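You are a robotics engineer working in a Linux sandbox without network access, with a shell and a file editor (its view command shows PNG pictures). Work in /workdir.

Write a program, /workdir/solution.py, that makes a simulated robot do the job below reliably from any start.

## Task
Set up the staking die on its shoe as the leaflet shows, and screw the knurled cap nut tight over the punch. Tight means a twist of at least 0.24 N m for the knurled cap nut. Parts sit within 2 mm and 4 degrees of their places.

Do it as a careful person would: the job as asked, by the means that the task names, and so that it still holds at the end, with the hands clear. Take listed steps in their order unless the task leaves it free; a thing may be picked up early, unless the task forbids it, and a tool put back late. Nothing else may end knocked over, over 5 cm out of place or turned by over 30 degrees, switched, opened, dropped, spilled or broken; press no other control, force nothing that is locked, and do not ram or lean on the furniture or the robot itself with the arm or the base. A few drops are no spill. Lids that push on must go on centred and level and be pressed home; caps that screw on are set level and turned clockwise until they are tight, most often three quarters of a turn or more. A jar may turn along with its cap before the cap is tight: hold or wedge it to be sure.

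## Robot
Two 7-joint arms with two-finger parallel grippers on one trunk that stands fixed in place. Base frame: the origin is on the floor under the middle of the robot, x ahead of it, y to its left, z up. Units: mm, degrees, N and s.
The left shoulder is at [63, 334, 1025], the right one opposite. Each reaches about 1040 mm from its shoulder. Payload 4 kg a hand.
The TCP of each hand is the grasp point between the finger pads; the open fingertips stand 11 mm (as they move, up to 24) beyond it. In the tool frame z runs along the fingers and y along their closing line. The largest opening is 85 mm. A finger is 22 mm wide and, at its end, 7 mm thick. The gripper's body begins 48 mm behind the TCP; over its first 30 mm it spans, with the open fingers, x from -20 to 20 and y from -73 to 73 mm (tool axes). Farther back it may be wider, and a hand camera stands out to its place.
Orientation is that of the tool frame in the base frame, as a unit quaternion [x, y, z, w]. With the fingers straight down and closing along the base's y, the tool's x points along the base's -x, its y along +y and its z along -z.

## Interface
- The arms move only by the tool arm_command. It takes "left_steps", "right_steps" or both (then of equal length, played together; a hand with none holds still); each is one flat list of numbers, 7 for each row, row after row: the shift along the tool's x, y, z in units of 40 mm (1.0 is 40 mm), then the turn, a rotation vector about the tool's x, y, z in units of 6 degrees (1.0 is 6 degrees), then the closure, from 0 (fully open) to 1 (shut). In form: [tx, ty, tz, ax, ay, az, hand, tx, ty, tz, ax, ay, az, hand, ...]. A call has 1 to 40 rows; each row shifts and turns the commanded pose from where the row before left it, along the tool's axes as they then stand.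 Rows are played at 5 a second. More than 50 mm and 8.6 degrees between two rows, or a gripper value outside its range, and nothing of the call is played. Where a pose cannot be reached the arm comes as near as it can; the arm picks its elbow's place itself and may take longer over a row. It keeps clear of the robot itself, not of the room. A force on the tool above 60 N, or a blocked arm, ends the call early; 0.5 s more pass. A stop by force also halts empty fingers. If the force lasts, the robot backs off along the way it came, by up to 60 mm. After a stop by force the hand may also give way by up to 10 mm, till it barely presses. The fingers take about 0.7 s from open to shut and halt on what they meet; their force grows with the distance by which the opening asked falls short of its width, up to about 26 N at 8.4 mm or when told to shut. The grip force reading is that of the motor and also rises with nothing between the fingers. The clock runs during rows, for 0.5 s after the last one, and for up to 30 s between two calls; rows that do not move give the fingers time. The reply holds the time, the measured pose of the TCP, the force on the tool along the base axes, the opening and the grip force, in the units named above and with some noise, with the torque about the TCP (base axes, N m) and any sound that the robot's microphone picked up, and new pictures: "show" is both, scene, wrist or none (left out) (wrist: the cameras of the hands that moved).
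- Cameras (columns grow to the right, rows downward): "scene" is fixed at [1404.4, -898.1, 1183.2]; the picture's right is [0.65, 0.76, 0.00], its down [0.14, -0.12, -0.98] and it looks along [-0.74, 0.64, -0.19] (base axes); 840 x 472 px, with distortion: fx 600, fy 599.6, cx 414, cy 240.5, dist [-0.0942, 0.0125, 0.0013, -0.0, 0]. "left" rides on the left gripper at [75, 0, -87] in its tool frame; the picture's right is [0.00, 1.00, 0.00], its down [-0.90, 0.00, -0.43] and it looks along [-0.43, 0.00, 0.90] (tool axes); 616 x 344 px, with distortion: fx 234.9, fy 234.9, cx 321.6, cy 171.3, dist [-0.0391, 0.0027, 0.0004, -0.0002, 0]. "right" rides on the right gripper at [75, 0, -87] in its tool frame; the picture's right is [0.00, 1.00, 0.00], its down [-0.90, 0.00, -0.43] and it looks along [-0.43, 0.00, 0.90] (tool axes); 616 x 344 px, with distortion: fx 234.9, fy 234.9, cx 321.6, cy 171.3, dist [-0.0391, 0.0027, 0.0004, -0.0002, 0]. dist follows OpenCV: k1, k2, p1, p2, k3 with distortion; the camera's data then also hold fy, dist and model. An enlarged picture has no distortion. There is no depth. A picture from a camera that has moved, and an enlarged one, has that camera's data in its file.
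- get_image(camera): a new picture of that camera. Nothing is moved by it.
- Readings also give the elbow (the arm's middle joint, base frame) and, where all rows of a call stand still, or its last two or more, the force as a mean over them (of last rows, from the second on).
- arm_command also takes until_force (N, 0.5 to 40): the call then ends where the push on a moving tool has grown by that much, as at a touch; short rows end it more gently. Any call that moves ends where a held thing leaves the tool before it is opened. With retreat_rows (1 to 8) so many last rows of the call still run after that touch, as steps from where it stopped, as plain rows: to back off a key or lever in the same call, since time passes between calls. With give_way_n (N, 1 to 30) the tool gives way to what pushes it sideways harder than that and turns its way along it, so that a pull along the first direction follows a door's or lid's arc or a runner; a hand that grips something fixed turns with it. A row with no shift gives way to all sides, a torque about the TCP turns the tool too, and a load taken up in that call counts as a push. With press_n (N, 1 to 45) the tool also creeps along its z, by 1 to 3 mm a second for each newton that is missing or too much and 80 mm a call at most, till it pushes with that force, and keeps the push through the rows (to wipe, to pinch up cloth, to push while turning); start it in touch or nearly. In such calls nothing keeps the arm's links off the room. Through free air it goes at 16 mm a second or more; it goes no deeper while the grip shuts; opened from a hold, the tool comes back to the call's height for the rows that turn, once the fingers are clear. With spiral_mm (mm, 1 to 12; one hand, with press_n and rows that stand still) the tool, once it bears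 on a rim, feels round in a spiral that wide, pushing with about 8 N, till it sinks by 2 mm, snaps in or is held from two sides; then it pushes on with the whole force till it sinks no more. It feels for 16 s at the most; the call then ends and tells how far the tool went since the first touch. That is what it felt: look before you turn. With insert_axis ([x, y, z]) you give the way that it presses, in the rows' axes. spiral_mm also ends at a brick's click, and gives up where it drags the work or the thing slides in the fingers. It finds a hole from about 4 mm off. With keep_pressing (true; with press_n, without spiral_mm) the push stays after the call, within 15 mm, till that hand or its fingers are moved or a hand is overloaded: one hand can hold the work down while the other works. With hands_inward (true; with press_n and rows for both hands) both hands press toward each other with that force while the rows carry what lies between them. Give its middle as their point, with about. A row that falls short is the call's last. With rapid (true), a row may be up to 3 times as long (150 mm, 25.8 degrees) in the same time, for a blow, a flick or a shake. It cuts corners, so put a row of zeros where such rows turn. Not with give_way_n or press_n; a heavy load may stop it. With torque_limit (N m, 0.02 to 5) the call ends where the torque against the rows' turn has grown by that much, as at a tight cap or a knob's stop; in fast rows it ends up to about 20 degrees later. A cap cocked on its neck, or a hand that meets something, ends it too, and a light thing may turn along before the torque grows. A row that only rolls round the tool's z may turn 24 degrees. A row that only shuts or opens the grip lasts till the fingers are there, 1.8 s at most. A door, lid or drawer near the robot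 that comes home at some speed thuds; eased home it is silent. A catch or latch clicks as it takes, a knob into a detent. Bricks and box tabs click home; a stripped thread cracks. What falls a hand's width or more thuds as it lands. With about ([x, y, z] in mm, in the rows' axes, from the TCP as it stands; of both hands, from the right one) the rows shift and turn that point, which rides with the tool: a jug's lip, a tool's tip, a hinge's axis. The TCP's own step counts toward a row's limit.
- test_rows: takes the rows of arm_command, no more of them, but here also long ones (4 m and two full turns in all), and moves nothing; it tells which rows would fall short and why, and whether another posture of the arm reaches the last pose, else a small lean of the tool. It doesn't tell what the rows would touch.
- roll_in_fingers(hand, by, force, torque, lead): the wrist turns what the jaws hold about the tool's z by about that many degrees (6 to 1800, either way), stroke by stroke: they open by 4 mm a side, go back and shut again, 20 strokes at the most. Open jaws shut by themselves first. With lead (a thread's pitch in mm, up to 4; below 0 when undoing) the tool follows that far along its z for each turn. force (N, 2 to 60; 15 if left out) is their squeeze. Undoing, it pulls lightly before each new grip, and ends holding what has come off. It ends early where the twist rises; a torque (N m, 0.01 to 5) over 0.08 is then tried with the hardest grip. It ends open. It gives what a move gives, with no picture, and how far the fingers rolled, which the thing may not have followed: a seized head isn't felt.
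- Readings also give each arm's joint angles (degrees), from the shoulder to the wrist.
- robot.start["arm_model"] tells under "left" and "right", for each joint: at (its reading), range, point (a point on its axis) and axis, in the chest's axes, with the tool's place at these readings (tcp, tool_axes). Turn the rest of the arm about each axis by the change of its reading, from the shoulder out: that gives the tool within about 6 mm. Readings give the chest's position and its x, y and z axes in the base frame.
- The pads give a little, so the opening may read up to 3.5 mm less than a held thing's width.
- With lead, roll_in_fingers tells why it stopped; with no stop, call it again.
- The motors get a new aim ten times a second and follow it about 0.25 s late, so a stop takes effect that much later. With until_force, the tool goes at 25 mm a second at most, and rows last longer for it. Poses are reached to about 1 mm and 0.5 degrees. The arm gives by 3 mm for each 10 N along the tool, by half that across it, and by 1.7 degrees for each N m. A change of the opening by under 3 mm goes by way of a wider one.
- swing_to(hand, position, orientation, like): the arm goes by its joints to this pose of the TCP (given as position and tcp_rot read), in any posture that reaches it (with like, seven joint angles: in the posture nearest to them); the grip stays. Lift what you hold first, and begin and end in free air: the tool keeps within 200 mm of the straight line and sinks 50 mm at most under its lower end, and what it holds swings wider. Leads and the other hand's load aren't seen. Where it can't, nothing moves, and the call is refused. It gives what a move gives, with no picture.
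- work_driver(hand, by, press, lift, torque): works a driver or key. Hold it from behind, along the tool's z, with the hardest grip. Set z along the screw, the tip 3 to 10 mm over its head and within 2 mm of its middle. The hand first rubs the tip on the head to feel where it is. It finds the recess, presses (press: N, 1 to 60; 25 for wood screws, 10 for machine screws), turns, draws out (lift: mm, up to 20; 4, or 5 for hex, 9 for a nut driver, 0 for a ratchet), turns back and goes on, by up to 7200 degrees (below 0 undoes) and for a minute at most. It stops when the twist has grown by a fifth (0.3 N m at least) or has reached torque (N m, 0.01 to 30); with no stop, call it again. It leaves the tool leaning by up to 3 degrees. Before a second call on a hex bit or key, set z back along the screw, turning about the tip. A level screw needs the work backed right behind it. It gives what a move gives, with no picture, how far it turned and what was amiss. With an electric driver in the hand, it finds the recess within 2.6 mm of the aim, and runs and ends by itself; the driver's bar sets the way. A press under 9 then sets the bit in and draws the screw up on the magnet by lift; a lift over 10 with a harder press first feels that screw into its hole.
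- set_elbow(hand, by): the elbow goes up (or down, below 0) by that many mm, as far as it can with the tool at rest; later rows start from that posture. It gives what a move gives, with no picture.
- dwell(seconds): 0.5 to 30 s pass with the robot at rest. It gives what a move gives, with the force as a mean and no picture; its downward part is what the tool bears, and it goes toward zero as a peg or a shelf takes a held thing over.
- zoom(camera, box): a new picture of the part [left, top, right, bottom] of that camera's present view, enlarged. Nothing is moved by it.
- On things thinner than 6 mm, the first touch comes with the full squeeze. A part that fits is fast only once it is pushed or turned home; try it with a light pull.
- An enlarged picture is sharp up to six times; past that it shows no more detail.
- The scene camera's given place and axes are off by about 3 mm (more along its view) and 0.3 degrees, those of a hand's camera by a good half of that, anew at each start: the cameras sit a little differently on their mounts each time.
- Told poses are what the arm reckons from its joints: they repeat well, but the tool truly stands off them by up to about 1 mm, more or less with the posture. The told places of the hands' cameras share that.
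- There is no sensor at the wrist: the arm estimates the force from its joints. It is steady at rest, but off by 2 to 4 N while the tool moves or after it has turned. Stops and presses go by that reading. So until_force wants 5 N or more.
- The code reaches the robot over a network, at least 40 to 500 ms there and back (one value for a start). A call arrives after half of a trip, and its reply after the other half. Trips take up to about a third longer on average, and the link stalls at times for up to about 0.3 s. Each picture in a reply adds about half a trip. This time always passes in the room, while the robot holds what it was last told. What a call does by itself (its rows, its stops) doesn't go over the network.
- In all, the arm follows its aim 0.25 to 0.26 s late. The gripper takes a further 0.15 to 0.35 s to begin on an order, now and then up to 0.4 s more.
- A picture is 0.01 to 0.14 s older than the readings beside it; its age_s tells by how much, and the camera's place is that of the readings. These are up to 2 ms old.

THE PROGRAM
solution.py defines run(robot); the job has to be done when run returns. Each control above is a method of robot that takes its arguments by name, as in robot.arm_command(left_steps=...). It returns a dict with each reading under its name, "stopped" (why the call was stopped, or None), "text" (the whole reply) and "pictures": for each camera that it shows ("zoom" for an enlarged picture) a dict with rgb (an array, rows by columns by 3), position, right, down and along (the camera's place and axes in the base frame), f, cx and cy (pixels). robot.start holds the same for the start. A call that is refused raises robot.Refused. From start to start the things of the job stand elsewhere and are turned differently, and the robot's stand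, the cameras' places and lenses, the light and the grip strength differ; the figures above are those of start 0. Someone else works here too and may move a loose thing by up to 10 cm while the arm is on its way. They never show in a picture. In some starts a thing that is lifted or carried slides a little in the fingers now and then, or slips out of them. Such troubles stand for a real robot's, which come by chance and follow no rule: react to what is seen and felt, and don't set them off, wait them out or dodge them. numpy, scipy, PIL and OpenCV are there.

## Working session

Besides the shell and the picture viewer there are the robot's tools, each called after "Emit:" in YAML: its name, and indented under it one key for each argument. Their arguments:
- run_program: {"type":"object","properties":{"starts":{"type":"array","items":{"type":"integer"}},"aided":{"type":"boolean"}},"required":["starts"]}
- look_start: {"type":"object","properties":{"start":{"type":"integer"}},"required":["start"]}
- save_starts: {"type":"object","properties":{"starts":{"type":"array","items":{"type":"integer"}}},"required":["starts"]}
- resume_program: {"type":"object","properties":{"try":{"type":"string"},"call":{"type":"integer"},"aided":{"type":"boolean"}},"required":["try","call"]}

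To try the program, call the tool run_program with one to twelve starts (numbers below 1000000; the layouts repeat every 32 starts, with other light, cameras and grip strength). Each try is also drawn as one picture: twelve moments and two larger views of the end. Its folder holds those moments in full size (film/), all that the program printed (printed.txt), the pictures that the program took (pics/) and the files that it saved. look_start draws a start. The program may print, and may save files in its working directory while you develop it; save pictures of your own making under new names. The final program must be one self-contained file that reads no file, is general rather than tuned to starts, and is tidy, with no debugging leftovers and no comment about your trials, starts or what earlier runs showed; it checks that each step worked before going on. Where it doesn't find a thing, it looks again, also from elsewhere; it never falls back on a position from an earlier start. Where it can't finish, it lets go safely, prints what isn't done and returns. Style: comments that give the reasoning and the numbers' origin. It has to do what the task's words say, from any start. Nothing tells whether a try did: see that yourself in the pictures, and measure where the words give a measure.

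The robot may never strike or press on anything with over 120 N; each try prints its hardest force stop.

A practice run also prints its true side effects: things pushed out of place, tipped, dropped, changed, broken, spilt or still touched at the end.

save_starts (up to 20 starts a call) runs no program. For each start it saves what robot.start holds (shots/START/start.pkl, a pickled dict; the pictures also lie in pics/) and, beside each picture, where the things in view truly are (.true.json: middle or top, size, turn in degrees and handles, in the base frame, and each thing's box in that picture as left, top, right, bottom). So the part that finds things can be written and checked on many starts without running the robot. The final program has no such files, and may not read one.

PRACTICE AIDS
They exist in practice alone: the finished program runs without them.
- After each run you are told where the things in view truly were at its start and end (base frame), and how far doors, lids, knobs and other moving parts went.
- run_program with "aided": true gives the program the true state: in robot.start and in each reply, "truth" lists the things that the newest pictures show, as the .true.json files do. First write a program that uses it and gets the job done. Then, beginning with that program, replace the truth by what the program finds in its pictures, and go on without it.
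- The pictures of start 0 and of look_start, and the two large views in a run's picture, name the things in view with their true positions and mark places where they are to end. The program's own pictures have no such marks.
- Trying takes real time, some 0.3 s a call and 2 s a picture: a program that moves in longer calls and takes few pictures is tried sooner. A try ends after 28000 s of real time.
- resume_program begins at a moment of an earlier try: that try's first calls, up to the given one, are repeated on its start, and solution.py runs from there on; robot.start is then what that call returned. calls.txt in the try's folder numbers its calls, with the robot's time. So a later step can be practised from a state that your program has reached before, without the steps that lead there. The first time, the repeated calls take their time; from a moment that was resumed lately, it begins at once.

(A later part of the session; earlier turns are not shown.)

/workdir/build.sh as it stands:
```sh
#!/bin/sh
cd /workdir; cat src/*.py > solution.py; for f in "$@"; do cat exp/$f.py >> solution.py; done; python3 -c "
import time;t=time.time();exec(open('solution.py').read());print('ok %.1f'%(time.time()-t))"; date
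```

View /workdir/runs/050_start483/d168_insp.jpg

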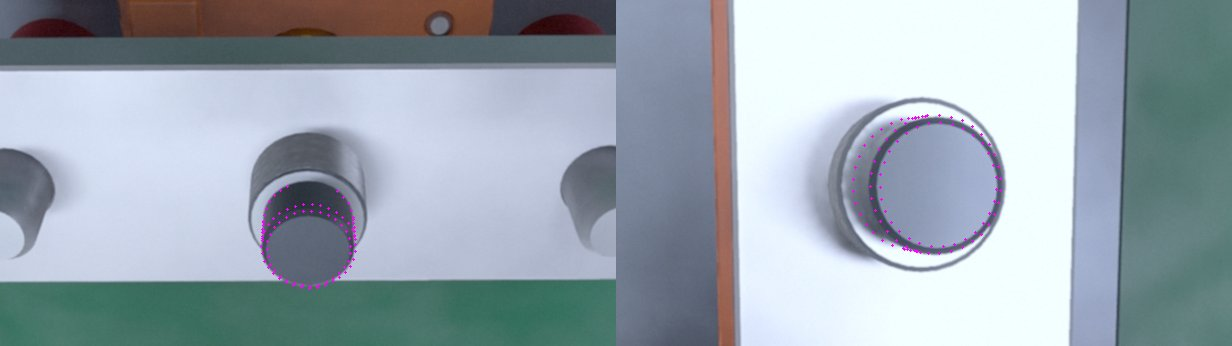

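```bash
cd /workdir && ./build.sh dev && rm -rf src_v3 && cp -r src src_v3 && tail -3 solution.py | cut -c1-100
```

```text
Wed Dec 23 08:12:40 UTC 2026
        _log(_tb.format_exc()); _print('CRASH', repr(e))
    finally:
        _log('end'); _pk.dump(_REC, open('rec.pkl', 'wb')); _pk.dump(({k: v for k, v in robot.start.
```

Emit:
run_program:
  starts: [501,502,503,504,505,506,507,508,509,510,511,515]
  aided: true

```text
start 501: the program ran to its end; ended at 864 s after 467 calls; force stops 0; side effects: none; picture: runs/051_start501/film.png
truly, at the start (base frame, mm): brass anvil bush middle [651.0, -93.0, 753.0], turned 36.0 degrees; orange nest plate middle [364.0, -42.0, 758.0], turned -66.0 degrees; punch plate middle [513.0, 128.0, 767.0], turned -19.0 degrees; black staking punch middle [678.0, -291.0, 747.0], turned -55.0 degrees; red stop collar middle [407.0, -150.0, 760.0], turned 48.0 degrees; red stop collar middle [498.0, -129.0, 760.0], turned 133.0 degrees; knurled cap nut middle [531.0, -184.0, 758.0], turned 48.0 degrees; scorched impeller middle [787.0, -313.0, 756.0], turned -45.0 degrees; leaflet middle [832.0, 158.0, 873.0], turned -53.0 degrees
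truly, at the end (base frame, mm): brass anvil bush middle [580.0, -7.0, 760.0], turned 31.0 degrees; orange nest plate middle [580.0, -7.0, 768.0], turned -45.0 degrees; punch plate middle [580.0, -7.0, 814.0], turned -45.0 degrees; black staking punch middle [580.0, -7.0, 807.0], turned -179.0 degrees; red stop collar middle [624.0, -51.0, 780.0], turned 79.0 degrees; red stop collar middle [536.0, 37.0, 780.0], turned 146.0 degrees; knurled cap nut middle [580.0, -7.0, 830.0], turned 17.0 degrees
Done: the die is set up, and the cap nut is home and stands a twist of 0.67 N m.

start 502: the program ran to its end; ended at 1143 s after 490 calls; force stops 0; side effects: none; picture: runs/051_start502/film.png
truly, at the start (base frame, mm): brass anvil bush middle [531.0, 17.0, 752.0], turned -30.0 degrees; orange nest plate middle [355.0, -81.0, 756.0], turned 180.0 degrees; punch plate middle [422.0, 142.0, 767.0], turned 38.0 degrees; black staking punch middle [630.0, -82.0, 747.0], turned 65.0 degrees; red stop collar middle [616.0, 6.0, 760.0], turned 93.0 degrees; red stop collar middle [540.0, 237.0, 760.0], turned -88.0 degrees; knurled cap nut middle [822.0, 159.0, 752.0], turned -12.0 degrees; leaflet middle [614.0, 408.0, 873.0], turned 5.0 degrees
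truly, at the end (base frame, mm): brass anvil bush middle [565.0, 105.0, 760.0], turned -25.0 degrees; orange nest plate middle [565.0, 105.0, 768.0], turned -180.0 degrees; punch plate middle [565.0, 105.0, 814.0], turned 0.0 degrees; black staking punch middle [565.0, 105.0, 807.0], turned -173.0 degrees; red stop collar middle [627.0, 105.0, 780.0], turned 94.0 degrees; red stop collar middle [503.0, 105.0, 780.0], turned -87.0 degrees; knurled cap nut middle [565.0, 105.0, 830.0], turned -101.0 degrees
Done: the die is set up, and the cap nut is home and stands a twist of 0.59 N m.

start 503: the program ran to its end; ended at 837 s after 457 calls; force stops 0; side effects: none; picture: runs/051_start503/film.png
truly, at the start (base frame, mm): brass anvil bush middle [441.0, -94.0, 752.0], turned -12.0 degrees; orange nest plate middle [286.0, -111.0, 752.0], turned -86.0 degrees; punch plate middle [464.0, 175.0, 757.0], turned 18.0 degrees; black staking punch middle [765.0, 81.0, 747.0], turned -91.0 degrees; red stop collar middle [571.0, -109.0, 760.0], turned 92.0 degrees; red stop collar middle [395.0, -171.0, 760.0], turned -91.0 degrees; knurled cap nut middle [655.0, -14.0, 766.0], turned -65.0 degrees; leaflet middle [520.0, 348.0, 873.0], turned -2.0 degrees
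truly, at the end (base frame, mm): brass anvil bush middle [515.0, 55.0, 760.0], turned -1.0 degrees; orange nest plate middle [515.0, 55.0, 768.0], turned 0.0 degrees; punch plate middle [515.0, 55.0, 814.0], turned 0.0 degrees; black staking punch middle [515.0, 55.0, 807.0], turned 114.0 degrees; red stop collar middle [577.0, 55.0, 780.0], turned 119.0 degrees; red stop collar middle [453.0, 55.0, 780.0], turned -87.0 degrees; knurled cap nut middle [515.0, 55.0, 830.0], turned -100.0 degrees; leaflet middle [520.0, 348.0, 873.0], turned -2.0 degrees
Done: the die is set up, and the cap nut is home and stands a twist of 0.50 N m.

start 504: the program ran to its end; ended at 973 s after 475 calls; force stops 0; side effects: none; picture: runs/051_start504/film.png
truly, at the start (base frame, mm): brass anvil bush middle [741.0, 12.0, 752.0], turned 118.0 degrees; orange nest plate middle [568.0, -71.0, 748.0], turned 124.0 degrees; punch plate middle [332.0, 106.0, 766.0], turned 132.0 degrees; black staking punch middle [681.0, -113.0, 747.0], turned -77.0 degrees; red stop collar middle [454.0, -4.0, 760.0], turned -71.0 degrees; red stop collar middle [745.0, 152.0, 754.0], turned 89.0 degrees; knurled cap nut middle [748.0, -88.0, 752.0], turned -108.0 degrees; leaflet middle [596.0, 349.0, 873.0], turned 3.0 degrees
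truly, at the end (base frame, mm): brass anvil bush middle [515.0, 105.0, 760.0], turned -170.0 degrees; orange nest plate middle [515.0, 105.0, 768.0], turned -180.0 degrees; punch plate middle [515.0, 105.0, 814.0], turned 180.0 degrees; black staking punch middle [515.0, 105.0, 807.0], turned 151.0 degrees; red stop collar middle [453.0, 105.0, 780.0], turned -79.0 degrees; red stop collar middle [577.0, 105.0, 780.0], turned -22.0 degrees; knurled cap nut middle [515.0, 105.0, 830.0], turned -125.0 degrees
Done: the die is set up, and the cap nut is home and stands a twist of 0.41 N m.

start 505: the program ran to its end; ended at 821 s after 446 calls; force stops 0; side effects: none; picture: runs/051_start505/film.png
truly, at the start (base frame, mm): brass anvil bush middle [566.0, 145.0, 752.0], turned -93.0 degrees; orange nest plate middle [322.0, -85.0, 762.0], turned 160.0 degrees; punch plate middle [514.0, -70.0, 754.0], turned -30.0 degrees; black staking punch middle [576.0, 203.0, 747.0], turned 109.0 degrees; red stop collar middle [665.0, -12.0, 774.0], turned -115.0 degrees; red stop collar middle [677.0, -64.0, 774.0], turned 14.0 degrees; knurled cap nut middle [773.0, 149.0, 752.0], turned -166.0 degrees; leaflet middle [491.0, 345.0, 873.0], turned 0.0 degrees
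truly, at the end (base frame, mm): brass anvil bush middle [515.0, 55.0, 760.0], turned -115.0 degrees; orange nest plate middle [515.0, 55.0, 768.0], turned -180.0 degrees; punch plate middle [515.0, 55.0, 814.0], turned 0.0 degrees; black staking punch middle [515.0, 55.0, 807.0], turned 125.0 degrees; red stop collar middle [577.0, 55.0, 780.0], turned -143.0 degrees; red stop collar middle [453.0, 55.0, 780.0], turned 70.0 degrees; knurled cap nut middle [515.0, 55.0, 830.0], turned -176.0 degrees; leaflet middle [491.0, 345.0, 873.0], turned 0.0 degrees
Done: the die is set up, and the cap nut is home and stands a twist of 0.45 N m.

start 506: the program ran to its end; ended at 820 s after 447 calls; force stops 0; side effects: none; picture: runs/051_start506/film.png
truly, at the start (base frame, mm): brass anvil bush middle [796.0, 201.0, 752.0], turned -128.0 degrees; orange nest plate middle [415.0, 174.0, 754.0], turned 178.0 degrees; punch plate middle [406.0, 274.0, 760.0], turned -172.0 degrees; black staking punch middle [648.0, 224.0, 747.0], turned 72.0 degrees; red stop collar middle [498.0, -25.0, 760.0], turned 38.0 degrees; red stop collar middle [556.0, 42.0, 760.0], turned -150.0 degrees; knurled cap nut middle [567.0, 294.0, 752.0], turned 7.0 degrees; leaflet middle [556.0, 469.0, 873.0], turned 0.0 degrees
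truly, at the end (base frame, mm): brass anvil bush middle [565.0, 155.0, 760.0], turned -75.0 degrees; orange nest plate middle [565.0, 155.0, 768.0], turned 0.0 degrees; punch plate middle [565.0, 155.0, 814.0], turned 180.0 degrees; black staking punch middle [565.0, 155.0, 807.0], turned 159.0 degrees; red stop collar middle [503.0, 155.0, 780.0], turned 40.0 degrees; red stop collar middle [627.0, 155.0, 780.0], turned -131.0 degrees; knurled cap nut middle [565.0, 155.0, 830.0], turned -41.0 degrees
Done: the die is set up, and the cap nut is home and stands a twist of 0.51 N m.

start 507: the program ran to its end; ended at 877 s after 451 calls; force stops 0; side effects: none; picture: runs/051_start507/film.png
truly, at the start (base frame, mm): brass anvil bush middle [616.0, -125.0, 753.0], turned -41.0 degrees; orange nest plate middle [329.0, -9.0, 759.0], turned 153.0 degrees; punch plate middle [476.0, 185.0, 763.0], turned 29.0 degrees; black staking punch middle [681.0, -9.0, 747.0], turned -179.0 degrees; red stop collar middle [503.0, -39.0, 760.0], turned -179.0 degrees; red stop collar middle [653.0, 88.0, 760.0], turned 15.0 degrees; knurled cap nut middle [723.0, -192.0, 752.0], turned 80.0 degrees; leaflet middle [801.0, 176.0, 873.0], turned -42.0 degrees
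truly, at the end (base frame, mm): brass anvil bush middle [580.0, -7.0, 760.0], turned -41.0 degrees; orange nest plate middle [580.0, -7.0, 768.0], turned 135.0 degrees; punch plate middle [580.0, -7.0, 814.0], turned -45.0 degrees; black staking punch middle [580.0, -7.0, 807.0], turned 125.0 degrees; red stop collar middle [536.0, 37.0, 780.0], turned 166.0 degrees; red stop collar middle [624.0, -51.0, 780.0], turned 7.0 degrees; knurled cap nut middle [580.0, -7.0, 830.0], turned 49.0 degrees
Done: the die is set up, and the cap nut is home and stands a twist of 0.35 N m.

start 508: the program ran to its end; ended at 1059 s after 502 calls; force stops 0; side effects: none; picture: runs/051_start508/film.png
truly, at the start (base frame, mm): brass anvil bush middle [505.0, 242.0, 752.0], turned 114.0 degrees; orange nest plate middle [315.0, 33.0, 759.0], turned -3.0 degrees; punch plate middle [350.0, 175.0, 768.0], turned 90.0 degrees; black staking punch middle [410.0, 171.0, 747.0], turned 13.0 degrees; red stop collar middle [526.0, 90.0, 760.0], turned 168.0 degrees; red stop collar middle [450.0, 3.0, 760.0], turned -36.0 degrees; knurled cap nut middle [580.0, 18.0, 752.0], turned 59.0 degrees; leaflet middle [479.0, 473.0, 873.0], turned -2.0 degrees
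truly, at the end (base frame, mm): brass anvil bush middle [515.0, 155.0, 760.0], turned 116.0 degrees; orange nest plate middle [515.0, 155.0, 768.0], turned 0.0 degrees; punch plate middle [515.0, 155.0, 814.0], turned 0.0 degrees; black staking punch middle [515.0, 155.0, 807.0], turned -34.0 degrees; red stop collar middle [577.0, 155.0, 780.0], turned 171.0 degrees; red stop collar middle [453.0, 155.0, 780.0], turned -14.0 degrees; knurled cap nut middle [515.0, 155.0, 830.0], turned 55.0 degrees; leaflet middle [479.0, 473.0, 873.0], turned -2.0 degrees
Done: the die is set up, and the cap nut is home and stands a twist of 0.45 N m.

start 509: the program ran to its end; ended at 923 s after 449 calls; force stops 0; side effects: none; picture: runs/051_start509/film.png
truly, at the start (base frame, mm): brass anvil bush middle [548.0, -74.0, 752.0], turned -115.0 degrees; orange nest plate middle [414.0, -112.0, 759.0], turned -104.0 degrees; punch plate middle [445.0, 96.0, 765.0], turned -122.0 degrees; black staking punch middle [657.0, -44.0, 747.0], turned -33.0 degrees; red stop collar middle [539.0, -170.0, 760.0], turned -12.0 degrees; red stop collar middle [821.0, -121.0, 760.0], turned -149.0 degrees; knurled cap nut middle [781.0, -34.0, 752.0], turned 50.0 degrees; leaflet middle [631.0, 332.0, 873.0], turned -11.0 degrees
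truly, at the end (base frame, mm): brass anvil bush middle [565.0, 55.0, 760.0], turned -115.0 degrees; orange nest plate middle [565.0, 55.0, 768.0], turned 0.0 degrees; punch plate middle [565.0, 55.0, 814.0], turned 180.0 degrees; black staking punch middle [565.0, 55.0, 807.0], turned -167.0 degrees; red stop collar middle [503.0, 55.0, 780.0], turned 7.0 degrees; red stop collar middle [627.0, 55.0, 780.0], turned -145.0 degrees; knurled cap nut middle [565.0, 55.0, 830.0], turned 4.0 degrees
Done: the die is set up, and the cap nut is home and stands a twist of 0.50 N m.

start 510: the program ran to its end; ended at 948 s after 498 calls; force stops 0; side effects: none; picture: runs/051_start510/film.png
truly, at the start (base frame, mm): brass anvil bush middle [808.0, 81.0, 752.0], turned 134.0 degrees; orange nest plate middle [548.0, -93.0, 748.0], turned 90.0 degrees; punch plate middle [433.0, 34.0, 765.0], turned -102.0 degrees; black staking punch middle [479.0, 166.0, 747.0], turned 58.0 degrees; red stop collar middle [461.0, -119.0, 760.0], turned -166.0 degrees; red stop collar middle [719.0, 207.0, 754.0], turned -179.0 degrees; knurled cap nut middle [574.0, 166.0, 752.0], turned -111.0 degrees; leaflet middle [592.0, 371.0, 873.0], turned 2.0 degrees
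truly, at the end (base frame, mm): brass anvil bush middle [565.0, 55.0, 760.0], turned 173.0 degrees; orange nest plate middle [565.0, 55.0, 768.0], turned -180.0 degrees; punch plate middle [565.0, 55.0, 814.0], turned 180.0 degrees; black staking punch middle [565.0, 55.0, 807.0], turned 168.0 degrees; red stop collar middle [627.0, 55.0, 780.0], turned -115.0 degrees; red stop collar middle [503.0, 55.0, 780.0], turned -75.0 degrees; knurled cap nut middle [565.0, 55.0, 830.0], turned -147.0 degrees
Done: the die is set up, and the cap nut is home and stands a twist of 0.51 N m.

start 511: the program ran to its end; ended at 1003 s after 488 calls; force stops 0; side effects: none; picture: runs/051_start511/film.png
truly, at the start (base frame, mm): brass anvil bush middle [862.0, 120.0, 752.0], turned 13.0 degrees; orange nest plate middle [437.0, -138.0, 757.0], turned 73.0 degrees; punch plate middle [494.0, 126.0, 765.0], turned -139.0 degrees; black staking punch middle [709.0, 179.0, 747.0], turned 133.0 degrees; red stop collar middle [732.0, -148.0, 760.0], turned 29.0 degrees; red stop collar middle [519.0, -91.0, 760.0], turned 4.0 degrees; knurled cap nut middle [593.0, -105.0, 752.0], turned -147.0 degrees; leaflet middle [680.0, 352.0, 873.0], turned 6.0 degrees
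truly, at the end (base frame, mm): brass anvil bush middle [615.0, 55.0, 760.0], turned 47.0 degrees; orange nest plate middle [615.0, 55.0, 768.0], turned 180.0 degrees; punch plate middle [615.0, 55.0, 814.0], turned 180.0 degrees; black staking punch middle [615.0, 55.0, 807.0], turned 172.0 degrees; red stop collar middle [553.0, 55.0, 780.0], turned 23.0 degrees; red stop collar middle [677.0, 55.0, 780.0], turned 20.0 degrees; knurled cap nut middle [615.0, 55.0, 830.0], turned -165.0 degrees
Done: the die is set up, and the cap nut is home and stands a twist of 0.39 N m.

start 515: the program ran to its end; ended at 823 s after 440 calls; force stops 0; side effects: none; picture: runs/051_start515/film.png
truly, at the start (base frame, mm): brass anvil bush middle [547.0, 19.0, 752.0], turned 30.0 degrees; orange nest plate middle [631.0, -31.0, 748.0], turned 161.0 degrees; punch plate middle [508.0, 245.0, 757.0], turned -1.0 degrees; black staking punch middle [791.0, -27.0, 747.0], turned -19.0 degrees; red stop collar middle [631.0, 227.0, 760.0], turned 99.0 degrees; red stop collar middle [800.0, 274.0, 754.0], turned -89.0 degrees; knurled cap nut middle [696.0, 171.0, 766.0], turned -43.0 degrees; leaflet middle [633.0, 401.0, 873.0], turned 3.0 degrees
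truly, at the end (base frame, mm): brass anvil bush middle [565.0, 155.0, 760.0], turned 35.0 degrees; orange nest plate middle [565.0, 155.0, 768.0], turned -180.0 degrees; punch plate middle [565.0, 155.0, 814.0], turned 0.0 degrees; red stop collar middle [503.0, 155.0, 780.0], turned 81.0 degrees; red stop collar middle [627.0, 155.0, 780.0], turned -121.0 degrees; knurled cap nut middle [565.0, 155.0, 830.0], turned -47.0 degrees
Done: the die is set up, and the cap nut is home and stands a twist of 0.54 N m.
```

```bash
cd /workdir && ./ms.sh 051 | cut -c1-200 | head -60; cat src/00_about.py src/85_wrench.py
```

```text
501: 110   says ['heard: thud'];110 nest: slip;457 twist 0.67 right [35.0];
502: 104 nest: it was hemmed in and has been pushed aside;124   says ['heard: thud'];124 nest: slip;478 twist 0.59 left [33.0];
503: 200 plate: moved;209 no plate;447 twist 0.50 right [31.0];
504: 252 punch: slip;464 twist 0.41 left [24.0];
505: 436 twist 0.45 right [28.0];
506: 436 twist 0.51 left [26.0];
507: 441 twist 0.35 right [29.0];
508: 174 collar: slip;186 no collar;270 ST;490 twist 0.45 left [30.0];
509: 438 twist 0.50 left [31.0];
510: 191 collar: it has slid too far in the fingers;487 twist 0.51 left [26.0];
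511: 478 twist 0.39 left [24.0];
515: 429 twist 0.54 left [30.0];
"""Sets up the staking die on its shoe and screws the cap nut tight.

The hands' cameras survey the bench; things are found by fitting models of
their edges to the pictures. Then, in the leaflet's order, each part goes
through one loop: look at it closely; if it sits in its place, go on to the
next; if not, choose a grasp that serves both where it lies and where it goes
(or a stop on the bench at which to change grasps), move it, and look again.
A part that slips, falls or is moved is thus simply found anew. Last, the nut
is run down its thread and the twist that it stands is measured.
"""

# ---------------------------------------------------------------------------
# Turning the nut
# ---------------------------------------------------------------------------

TIGHT = 0.24  # N m, from the task
PITCH, NUT_START, NUT_HOME = 1.5, 84, 78  # the thread, and the nut's height on the shoe before and after its four turns


class Wrench:
    """A hand that turns the nut from above, stroke by stroke; it goes to the nut as it is made."""

    STROKE = 240  # degrees; leaves the last joint 55 to spare each way
    OPEN = 48  # 6 mm clear of the knurl on each side

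    def __init__(self, arms, shoe, nut):
        self.axis, self.nut = shoe.pose, nut
        self.height = np.clip((inverse(self.axis) @ nut.pose)[2, 3], NUT_HOME, NUT_START)
        yaws, choices = np.arange(0, 360, 10.0), []
        for arm in arms:
            tools = self.grasp(self.height, yaws)
            postures, costs = arm.stances(tools, backed_off(tools))
            costs += np.abs(postures[:, 6]) / 20 + np.abs(postures[:, 3] - 75) / 20
            choices.append((costs.min(), arm, yaws[costs.argmin()]))
        _, self.arm, self.middle = min(choices, key=lambda choice: choice[0])
        self.yaw = self.middle + self.STROKE / 2
        self.arm.other.park()
        self.arm.travel(backed_off(self.grasp(self.height, self.yaw)))
        self.arm.grip(self.OPEN)
        if self.arm.creep(self.grasp(self.height, self.yaw)) > 3:
            raise Mishap("the fingers don't get round it")

    def grasp(self, height, yaw):
        """The tool's pose with the fingertips 5 mm above the rim of a nut at this height."""
        return self.axis @ shift(np.multiply.outer(height + 5 + fingertip(NUT_WIDTH), Z)) @ turn(Z, yaw) @ turn(X, 180)

    def roll(self, by, lead=0.0):
        """Turn the hand, clockwise below zero, following a thread of this lead as far as the thread goes."""
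        turns = np.linspace(0, by, int(abs(by) / 8) + 2)[1:]
        heights = np.clip(self.height + lead * turns / 360, NUT_HOME, NUT_START)
        # The nut draws the hand a little aside. Steering against that would build up a side load that binds the thread.
        aside = self.arm.pose @ inverse(self.grasp(self.height, self.yaw))
        self.arm.play(aside @ self.grasp(heights, self.yaw + turns))
        self.yaw, self.height = self.yaw + by, heights[-1]
        self.nut.pose = self.axis @ shift(self.height * Z)

    def stroke(self, by):
        self.arm.grip(self.OPEN)
        self.roll(self.middle - np.sign(by) * self.STROKE / 2 - self.yaw)
        self.arm.line(self.grasp(self.height, self.yaw))
        if not self.arm.pinch(NUT_WIDTH):
            self.leave()
            raise Mishap("it is not between the fingers")
        self.roll(by, PITCH)

    def moments(self, count):
        """The torque about the nut's axis after each of so many clockwise steps of a degree."""
        readings = []
        for _ in range(count):
            self.roll(-1)
            readings.append(self.arm.moment[2])
        return readings

    def screw_on(self):
        """Run the nut down and turn on till the pads slip; gives the twist that the nut stood up to.

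        The torque reading is noisy by 0.05 N m and off by up to 0.3 with the
        posture. So it is averaged over small steps, and what it reads when the
        open hand turns on is taken off.
        """
        for _ in range(round((self.height - NUT_HOME) / PITCH * 360 / self.STROKE)):
            self.stroke(-self.STROKE)
        twist = 0.0
        for tried in range(6):
            self.stroke(42 - self.STROKE)
            held = np.convolve(self.moments(30), np.ones(6) / 6, "valid").max()
            self.arm.grip(self.OPEN)
            twist = max(twist, held - np.mean(self.moments(12)))
            if tried and twist > 1.25 * TIGHT:  # the first such stroke may only just have reached the seat
                break
        self.leave()
        return twist

    def screw_off(self):
        """Turn the nut back till it lies loose on the thread's start again."""
        for _ in range(round((NUT_START - self.height) / PITCH * 360 / self.STROKE) + 2):
            self.stroke(self.STROKE)
        self.leave()

    def leave(self):
        self.arm.grip(self.OPEN)
        self.arm.line(backed_off(self.arm.pose), 15)
```

```bash
cd /workdir && cat src/60_arm.py src/22_hand.py
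```

```text
# ---------------------------------------------------------------------------
# Moving an arm
# ---------------------------------------------------------------------------

class Mishap(Exception):
    """A step went wrong in a way that a new look and a new try may mend."""


class NoWay(Mishap):
    """An arm can't get to a pose; another pose may do."""


class Stuck(Exception):
    """The job can't go on."""


LENS = shift([75, 0, -87])  # the hand camera's place in the tool frame
CAMERA = LENS @ turn(Y, -25.5) @ turn(Z, 90)
SIGHT = LENS @ turn(Y, -14)  # its z runs through the part of the picture that the fingers leave free
TRUNK = np.vstack([grid([0], [0], np.arange(760, 1700, 60), [50]), grid([63], [-334, 334], range(780, 1021, 80), [60])])
# The tool's poses at a way's corners, the postures to swing to between the upper two, and all postures on the way.
Route = namedtuple("Route", "corners swings postures")


class Arm:
    """One arm with its hand and camera."""

    def __init__(self, robot, side, bench):
        self.robot, self.side, self.bench = robot, side, bench
        self.kinematics, self.mount = Kinematics(robot.start, side), Mount()
        self.outward = np.sign(self.kinematics.shoulder[1])
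        self.other = None
        self.closure = 0.0
        self.load = None  # a Thing in the fingers
        self.held, self.span = None, None  # its pose in the tool frame, and its width between the pads
        # The idle hand waits in front of its shoulder, higher than the other's wrist at work.
        self.rest = shift([320, 370 * self.outward, 1210]) @ turn(Y, -20) @ turn(X, 180)
        self.resting = np.vstack([self.kinematics.balls(self.kinematics.solve(self.rest[None], 0))[0],
                                  carry_balls(self.rest, hand_balls(85)[PAD_BALLS::3])])
        self.note(robot.start)
        # Until the room has been seen, the arm goes hardly further out than it stands at the start.
        balls = self.balls(self.joints[None])[0]
        bench.walls.append((self.outward * Y, max((self.outward * balls[:, 1] + balls[:, 3]).max() + 20, 475)))

    def note(self, reply):
        def reading(name):
            return np.array(reply[f"{self.side}_{name}"], float)

        self.pose = pose(Rotation.from_quat(reading("tcp_rot")).as_matrix(), reading("position"))
        self.joints, self.width = reading("joint angles"), reading("grip_width")
        self.force, self.moment, self.still = reading("force"), reading("moment"), False

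    def call(self, control, **arguments):
        try:
            return control(**arguments)
        except self.robot.Refused as refusal:
            raise NoWay(f"the robot refused: {refusal}") from refusal

    def move(self, control, **arguments):
        """Make a move and take in the reply. True if it ended at a touch that was asked for."""
        width, reply = self.width, self.call(control, **arguments)
        self.note(reply)
        why = reply["stopped"] or ""
        if self.load:
            self.load.pose = self.pose @ self.held
            if "left the tool" in why or self.width < 0.5 * width:
                self.bench.lose(self.load)
                self.load = None
                raise Mishap("it slipped out of the fingers")
        if why and "asked" not in why:
            raise Mishap(why)
        return bool(why)

    def play(self, poses, **options):
        """Go through the poses, one row each. True if a touch ended it."""
        for first in range(0, len(poses), 40):
            path = np.concatenate([[self.pose], poses[first:first + 40]])
            steps = inverse(path[:-1]) @ path[1:]
            twists = Rotation.from_matrix(steps[:, :3, :3]).as_rotvec(degrees=True)
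            rows = np.column_stack([steps[:, :3, 3] / 40, twists / 6, np.full(len(steps), self.closure)])
            if self.move(self.robot.arm_command, **{f"{self.side}_steps": rows.ravel().tolist()}, **options):
                return True
        return False

    def line(self, goal, mm=35.0, **options):
        return self.play(between(self.pose, goal, mm), **options)

    def creep(self, goal, mm=3.0, force=10):
        """Feel the way to a pose; gives how far short it ends.

        The force is only an estimate and now and then tells of a touch where
        there is none, so a touch counts once a second go gets no further.
        """
        short = np.inf
        for _ in range(6):
            touched = self.line(goal, mm, until_force=force)
            before, short = short, apart(self.pose, goal)
            if not touched or short < 1.5 or short > before - 1 or self.force @ unit((self.pose - goal)[:3, 3]) > force:
                break
        return short

    def grip(self, width):
        self.closure = float(np.clip(1 - width / 85, 0, 1))
        self.play([self.pose] * 2)

    def pinch(self, width):
        """Shut the fingers; True if they halt on something that wide. The pads give by up to 3.5 mm."""
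        self.grip(0)
        return -4 < self.width - width < 2.5

    def zoom(self, box):
        if not self.still:  # after a move the arm goes on settling by 2 or 3 mm
            self.move(self.robot.dwell, seconds=0.5)
            self.still = True
        picture = self.call(self.robot.zoom, camera=self.side, box=[float(edge) for edge in box])["pictures"]["zoom"]
        fingers = finger_balls(self.width, fingertip(self.width)) + [0, 0, 0, 0.7]
        return View(picture, self.mount, carry_balls(self.pose, fingers))

    def picture(self, points, margin):
        """An enlarged view of the points with a margin (mm) round them."""
        lens = self.robot.start["pictures"][self.side]
        size = np.array(lens["rgb"].shape[1::-1])
        local = carry(inverse(self.pose @ CAMERA), points)
        depth = np.maximum(local[:, 2:], 30)
        flat = np.vstack([(local[:, :2] - margin) / depth, (local[:, :2] + margin) / depth])
        pixels = np.clip(flat * lens["f"] + [lens["cx"], lens["cy"]], 0, size)
        half = size * max((np.ptp(pixels, axis=0) / size).max(), 1 / 6) / 2
        middle = np.clip((pixels.min(0) + pixels.max(0)) / 2, half, size - half)
        return self.zoom([*(middle - half), *(middle + half)])

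    def take(self, part, span):
        """Note that the fingers hold a part. The pads have centred it and turned its faces flat to them."""
        held = inverse(self.pose) @ part.pose
        across = held[1, :3]  # the closing line, in the part's frame
        square = across * [1, 1, 0] if part.shape.round and abs(across[2]) < 0.5 else np.round(across)
        pinch = shift(fingertip(span) * Z)
        self.held = pinch @ pointing(Y, held[:3, :3] @ square) @ inverse(pinch) @ held
        self.load, self.span = part, span

    def balls(self, q):
        load = [carry_balls(self.held, self.load.shape.balls)] if self.load else []
        hand = carry_balls(self.kinematics.forward(q)[0], np.vstack([hand_balls(self.width), *load]))
        return np.hstack([hand, self.kinematics.balls(q)])

    def room(self, q):
        """For each posture: how far arm, hand and load stay from the room and from the rest of the robot."""
        if self.kinematics.room(q).min() < 0:
            return np.full(len(q), -np.inf)
        balls = self.balls(q)
        robot = np.vstack([TRUNK, self.other.balls(self.other.joints[None])[0, PAD_BALLS::2]])
        return np.minimum(self.bench.room(balls, [self.load]), least_gap(balls[:, PAD_BALLS:], robot) - 10)

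    def can_reach(self, goal):
        return self.room(self.kinematics.trace(self.joints, goal[None]))[0] > 0

    def stances(self, poses, *then):
        """The best posture for each pose from which the poses in `then` are reached too, and its cost."""
        swivels = np.tile([0, 18, -18, 36, -36], len(poses))
        q = self.kinematics.solve(np.repeat(poses, 5, 0), swivels)
        spare = self.kinematics.room(q)
        for goals in then:
            reached = self.kinematics.solve(np.repeat(goals, 5, 0), swivels)
            spare = np.minimum(spare, self.kinematics.room(reached)) * (np.abs(reached - q).max(1) < 60)
        good = spare > 5
        balls = np.hstack([self.kinematics.balls(q[good]) + [0, 0, 0, 12],
                           carry_balls(np.repeat(poses, 5, 0)[good], BODY_BALLS[-11:])])
        robot = np.vstack([TRUNK + [0, 0, 0, 20], self.other.resting])
        good[good] = (self.bench.room(balls[:, :10]) > 15) & (least_gap(balls, robot) > 15)
        cost = np.where(good, (swivels / 60) ** 2 + (np.maximum(35 - spare, 0) / 25) ** 2, np.inf).reshape(-1, 5)
        return q.reshape(-1, 5, 7)[np.arange(len(poses)), cost.argmin(1)], cost.min(1)

    def travel(self, goal, posture=None):
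        """Go to a pose through free air: up no more than needed, across, and down; a load stays over the bench."""
        posture = self.kinematics.trace(self.stances(goal[None])[0][0] if posture is None else posture, goal[None])[0]
        for tried in range(5):
            routes = self.routes(goal, posture, [0, 10, 15, 20, 25, 30][min(tried, 2):])
            route = min(islice(routes, 8), key=self.risk, default=None) if self.load else next(routes, None)
            if not route:
                break
            if route.swings:
                self.arrive(route.corners[1])
                if all(map(self.swing, route.swings)):
                    self.arrive(goal)
            else:
                self.play(np.concatenate([between(A, B, 35) for A, B in zip(route.corners, route.corners[1:])]))
            if apart(self.pose, goal) < 8 and np.linalg.norm(turn_vector(self.pose, goal)) < 4:
                return
        raise NoWay(f"the {self.side} arm found no clear way")

    def routes(self, goal, posture, detours):
        """Clear ways to a pose, the low and direct ones first.

        A detour is a random posture in between, off the direct way by about so many degrees in each joint.
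        """
        kinematics, start = self.kinematics, self.pose
        ends = [(start, self.joints), (goal, posture)]
        margins = [min(self.room(q[None])[0] - 1.5, 10) for _, q in ends]
        heights = min(start[2, 3], goal[2, 3]) + np.array([0, 25, 50, 75, 100, 130, 170, 220, 280, 350])
        # The way up may slant onward, which keeps a load low, or toward the shoulder, to stay within reach.
        leans = [((start + 3 * goal)[:3, 3] / 4, 2), ((start + goal)[:3, 3] / 2, 1)] if self.load else []
        leans += [(kinematics.shoulder, lean) for lean in (0, 0.8, 2)]
        for detour, height, (toward, lean) in product(detours, heights, leans):
            tops, legs = [], []
            for T, q in ends:
                rise, way = max(height - T[2, 3], 0), (toward - T[:3, 3]) * [1, 1, 0]
                tops.append(shift(rise * Z + min(lean * rise, np.linalg.norm(way)) * unit(way)) @ T)
                legs.append(kinematics.trace(q, between(T, tops[-1], 10)))
            if all(self.room(leg).min() > margin for leg, margin in zip(legs, margins)):
                for swings, across in self.crossings(tops, legs[0][-1], legs[1][-1], detour, min(margins)):
                    yield Route([start, *tops, goal], swings, np.vstack([*legs, across]))

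    def crossings(self, tops, first, last, detour, margin):
        """Ways between two poses and their postures, by rows or else by swings: where to swing, and all postures."""
        kinematics = self.kinematics
        if np.abs(last - first).max() < 70:  # on longer ways, rows take the elbow where they like
            straight = kinematics.trace(first, between(*tops, 15, 5))
            if np.abs(straight[-1] - last).max() < 8 and self.room(straight).min() > margin:
                yield [], straight
                return
        halfway = RANDOM.normal((first + last) / 2, detour)
        choices = [[first, halfway, last] if detour else [first, last]]
        if self.load:  # one long swing would take it far off the straight line
            on_line = pose(kinematics.forward(halfway[None])[0][:, :3, :3], np.mean(tops, 0)[:3, 3])
            choices.append([first, *kinematics.trace(halfway, on_line), last])
        for stops in choices:
            if all(map(self.can_swing, stops, stops[1:])):
                yield stops[1:], np.linspace(stops[:-1], stops[1:], 30).reshape(-1, 7)

    def risk(self, route):
        """How easily the load could graze something on a route, or slip and bounce off the bench.

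        It may have slid by some 3 mm in the fingers, and it bounces about a third as far as it falls.
        """
        centres = self.load.shape.centre(self.kinematics.forward(route.postures)[0] @ self.held)
        inland, fall = self.bench.read(self.bench.inland, centres), centres[:, 2] - self.bench.level
        return np.sum(np.exp(-self.room(route.postures) / 3) / 3 + np.exp(-3 * inland / fall))

    def arrive(self, goal):
        if apart(self.pose, goal) > 2:
            self.line(goal)

    def can_swing(self, first, last):
        """A swing turns all joints evenly, provided that the tool neither sags nor strays far on the way."""
        postures = np.linspace(first, last, 30)
        way = self.kinematics.forward(postures)[0][:, :3, 3]
        sag, stray = min(way[[0, -1], 2]) - way[:, 2].min(), way - np.linspace(way[0], way[-1], 30)
        return sag < 40 and np.linalg.norm(stray, axis=1).max() < 190 and self.room(postures).min() > 18

    def swing(self, posture):
        """Go to a posture by the joints; if that is refused, in shorter swings along the same way."""
        goal = self.kinematics.forward(posture[None])[0][0]
        try:
            self.move(self.robot.swing_to, hand=self.side, position=goal[:3, 3].tolist(), like=posture.tolist(),
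                      orientation=Rotation.from_matrix(goal[:3, :3]).as_quat().tolist())
        except NoWay:
            way = posture - self.joints
            return np.abs(way).max() > 30 and self.swing(posture - way / 2) and self.swing(posture)
        return True

    @property
    def parked(self):
        return apart(self.pose, self.rest) < 20

    def park(self):
        if not self.parked:
            self.travel(self.rest)


def fingertip(width):
    """How far the fingertips stand beyond the TCP: they swing on links of 57.5 mm, from 11 mm when open."""
    return np.sqrt(57.5 ** 2 - (width / 2 - 5.5) ** 2) - 33


def finger_balls(width, tip):
    """Both fingers as balls (x, y, z, radius) in the tool frame: the pads and their ribs first, then their links."""
    half = width / 2
    one = np.vstack([grid([-7.5, -2.5, 2.5, 7.5], [half + 3.75], tip - np.array([4, 9, 15, 21, 27, 33]), [4.3]),
                     grid([-4, 4], [half + 10], [tip - 9, tip - 17], [4.3]),
                     grid([0], [half + 7.5], [tip - 24, tip - 32], [7]),
                     grid([-12, 0, 12], [half + 9], [tip - 46], [10]),
                     grid([-6, 6], [half + 24], [tip - 51], [12]),
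                     grid([-11, 11], [half / 2 + 10], [tip / 2 - 62], [11]),
                     grid([-6, 6], [half / 2 + 42], [tip / 2 - 66], [14]),
                     grid([0], [57], [1.6 * tip - 103], [17])])
    return np.stack([one, one * [1, -1, 1, 1]], 1).reshape(-1, 4)


PAD_BALLS = 60
# The gripper's body, the wrist, the camera, the box behind it and the plug opposite, each with a few mm to spare.
BODY_BALLS = np.vstack([grid([-20, 0, 20], [-26, 0, 26], [-85], [21]), grid([0], [0], [-112, -137], [46]),
                        grid([0], [0], [-168, -200, -235, -270], [52]),
                        grid([83], [-8, 8], [-104], [26]), grid([55], [0], [-115], [20]),
                        grid([66], [-32, 0, 32], [-152], [24]), grid([-42], [0], [-100, -118], [22])])


def hand_balls(width, gap=0.0):
    """The whole hand, open by a gap on each side of a width, but reaching as far as when it has shut on it."""
    return np.vstack([finger_balls(width + 2 * gap, fingertip(width)), BODY_BALLS])
```

```bash
cd /workdir && ./build.sh && cp solution.py final_v3.py && md5sum solution.py && grep -nE "truth|open\(|pickle|import |print\(" solution.py; awk 'length>120' solution.py; python3 -m pyflakes solution.py 2>&1 | head; wc -l solution.py
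```

```text
ok 0.7
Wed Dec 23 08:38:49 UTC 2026
20b4b1d30f115726a9b918f6d8c24d75  solution.py
12:from collections import namedtuple
13:from contextlib import suppress
14:from functools import cached_property
15:from itertools import islice, product
17:import cv2
18:import numpy as np
19:from scipy import ndimage
20:from scipy.linalg import block_diag
21:from scipy.spatial import cKDTree
22:from scipy.spatial.transform import Rotation
1653:                print(f"{shape.name}: {mishap}; looking again")
1838:                print(f"{NUT.name}: {mishap}; looking again")
1857:        print(f"Done: the die is set up, and the cap nut is home and stands a twist of {twist:.2f} N m.")
1860:        print(f"Stopped, as {trouble}. Not done: {', '.join(missing + ['tightening the cap nut'])}.")
python3.13: No module named pyflakes
1864 solution.py
```

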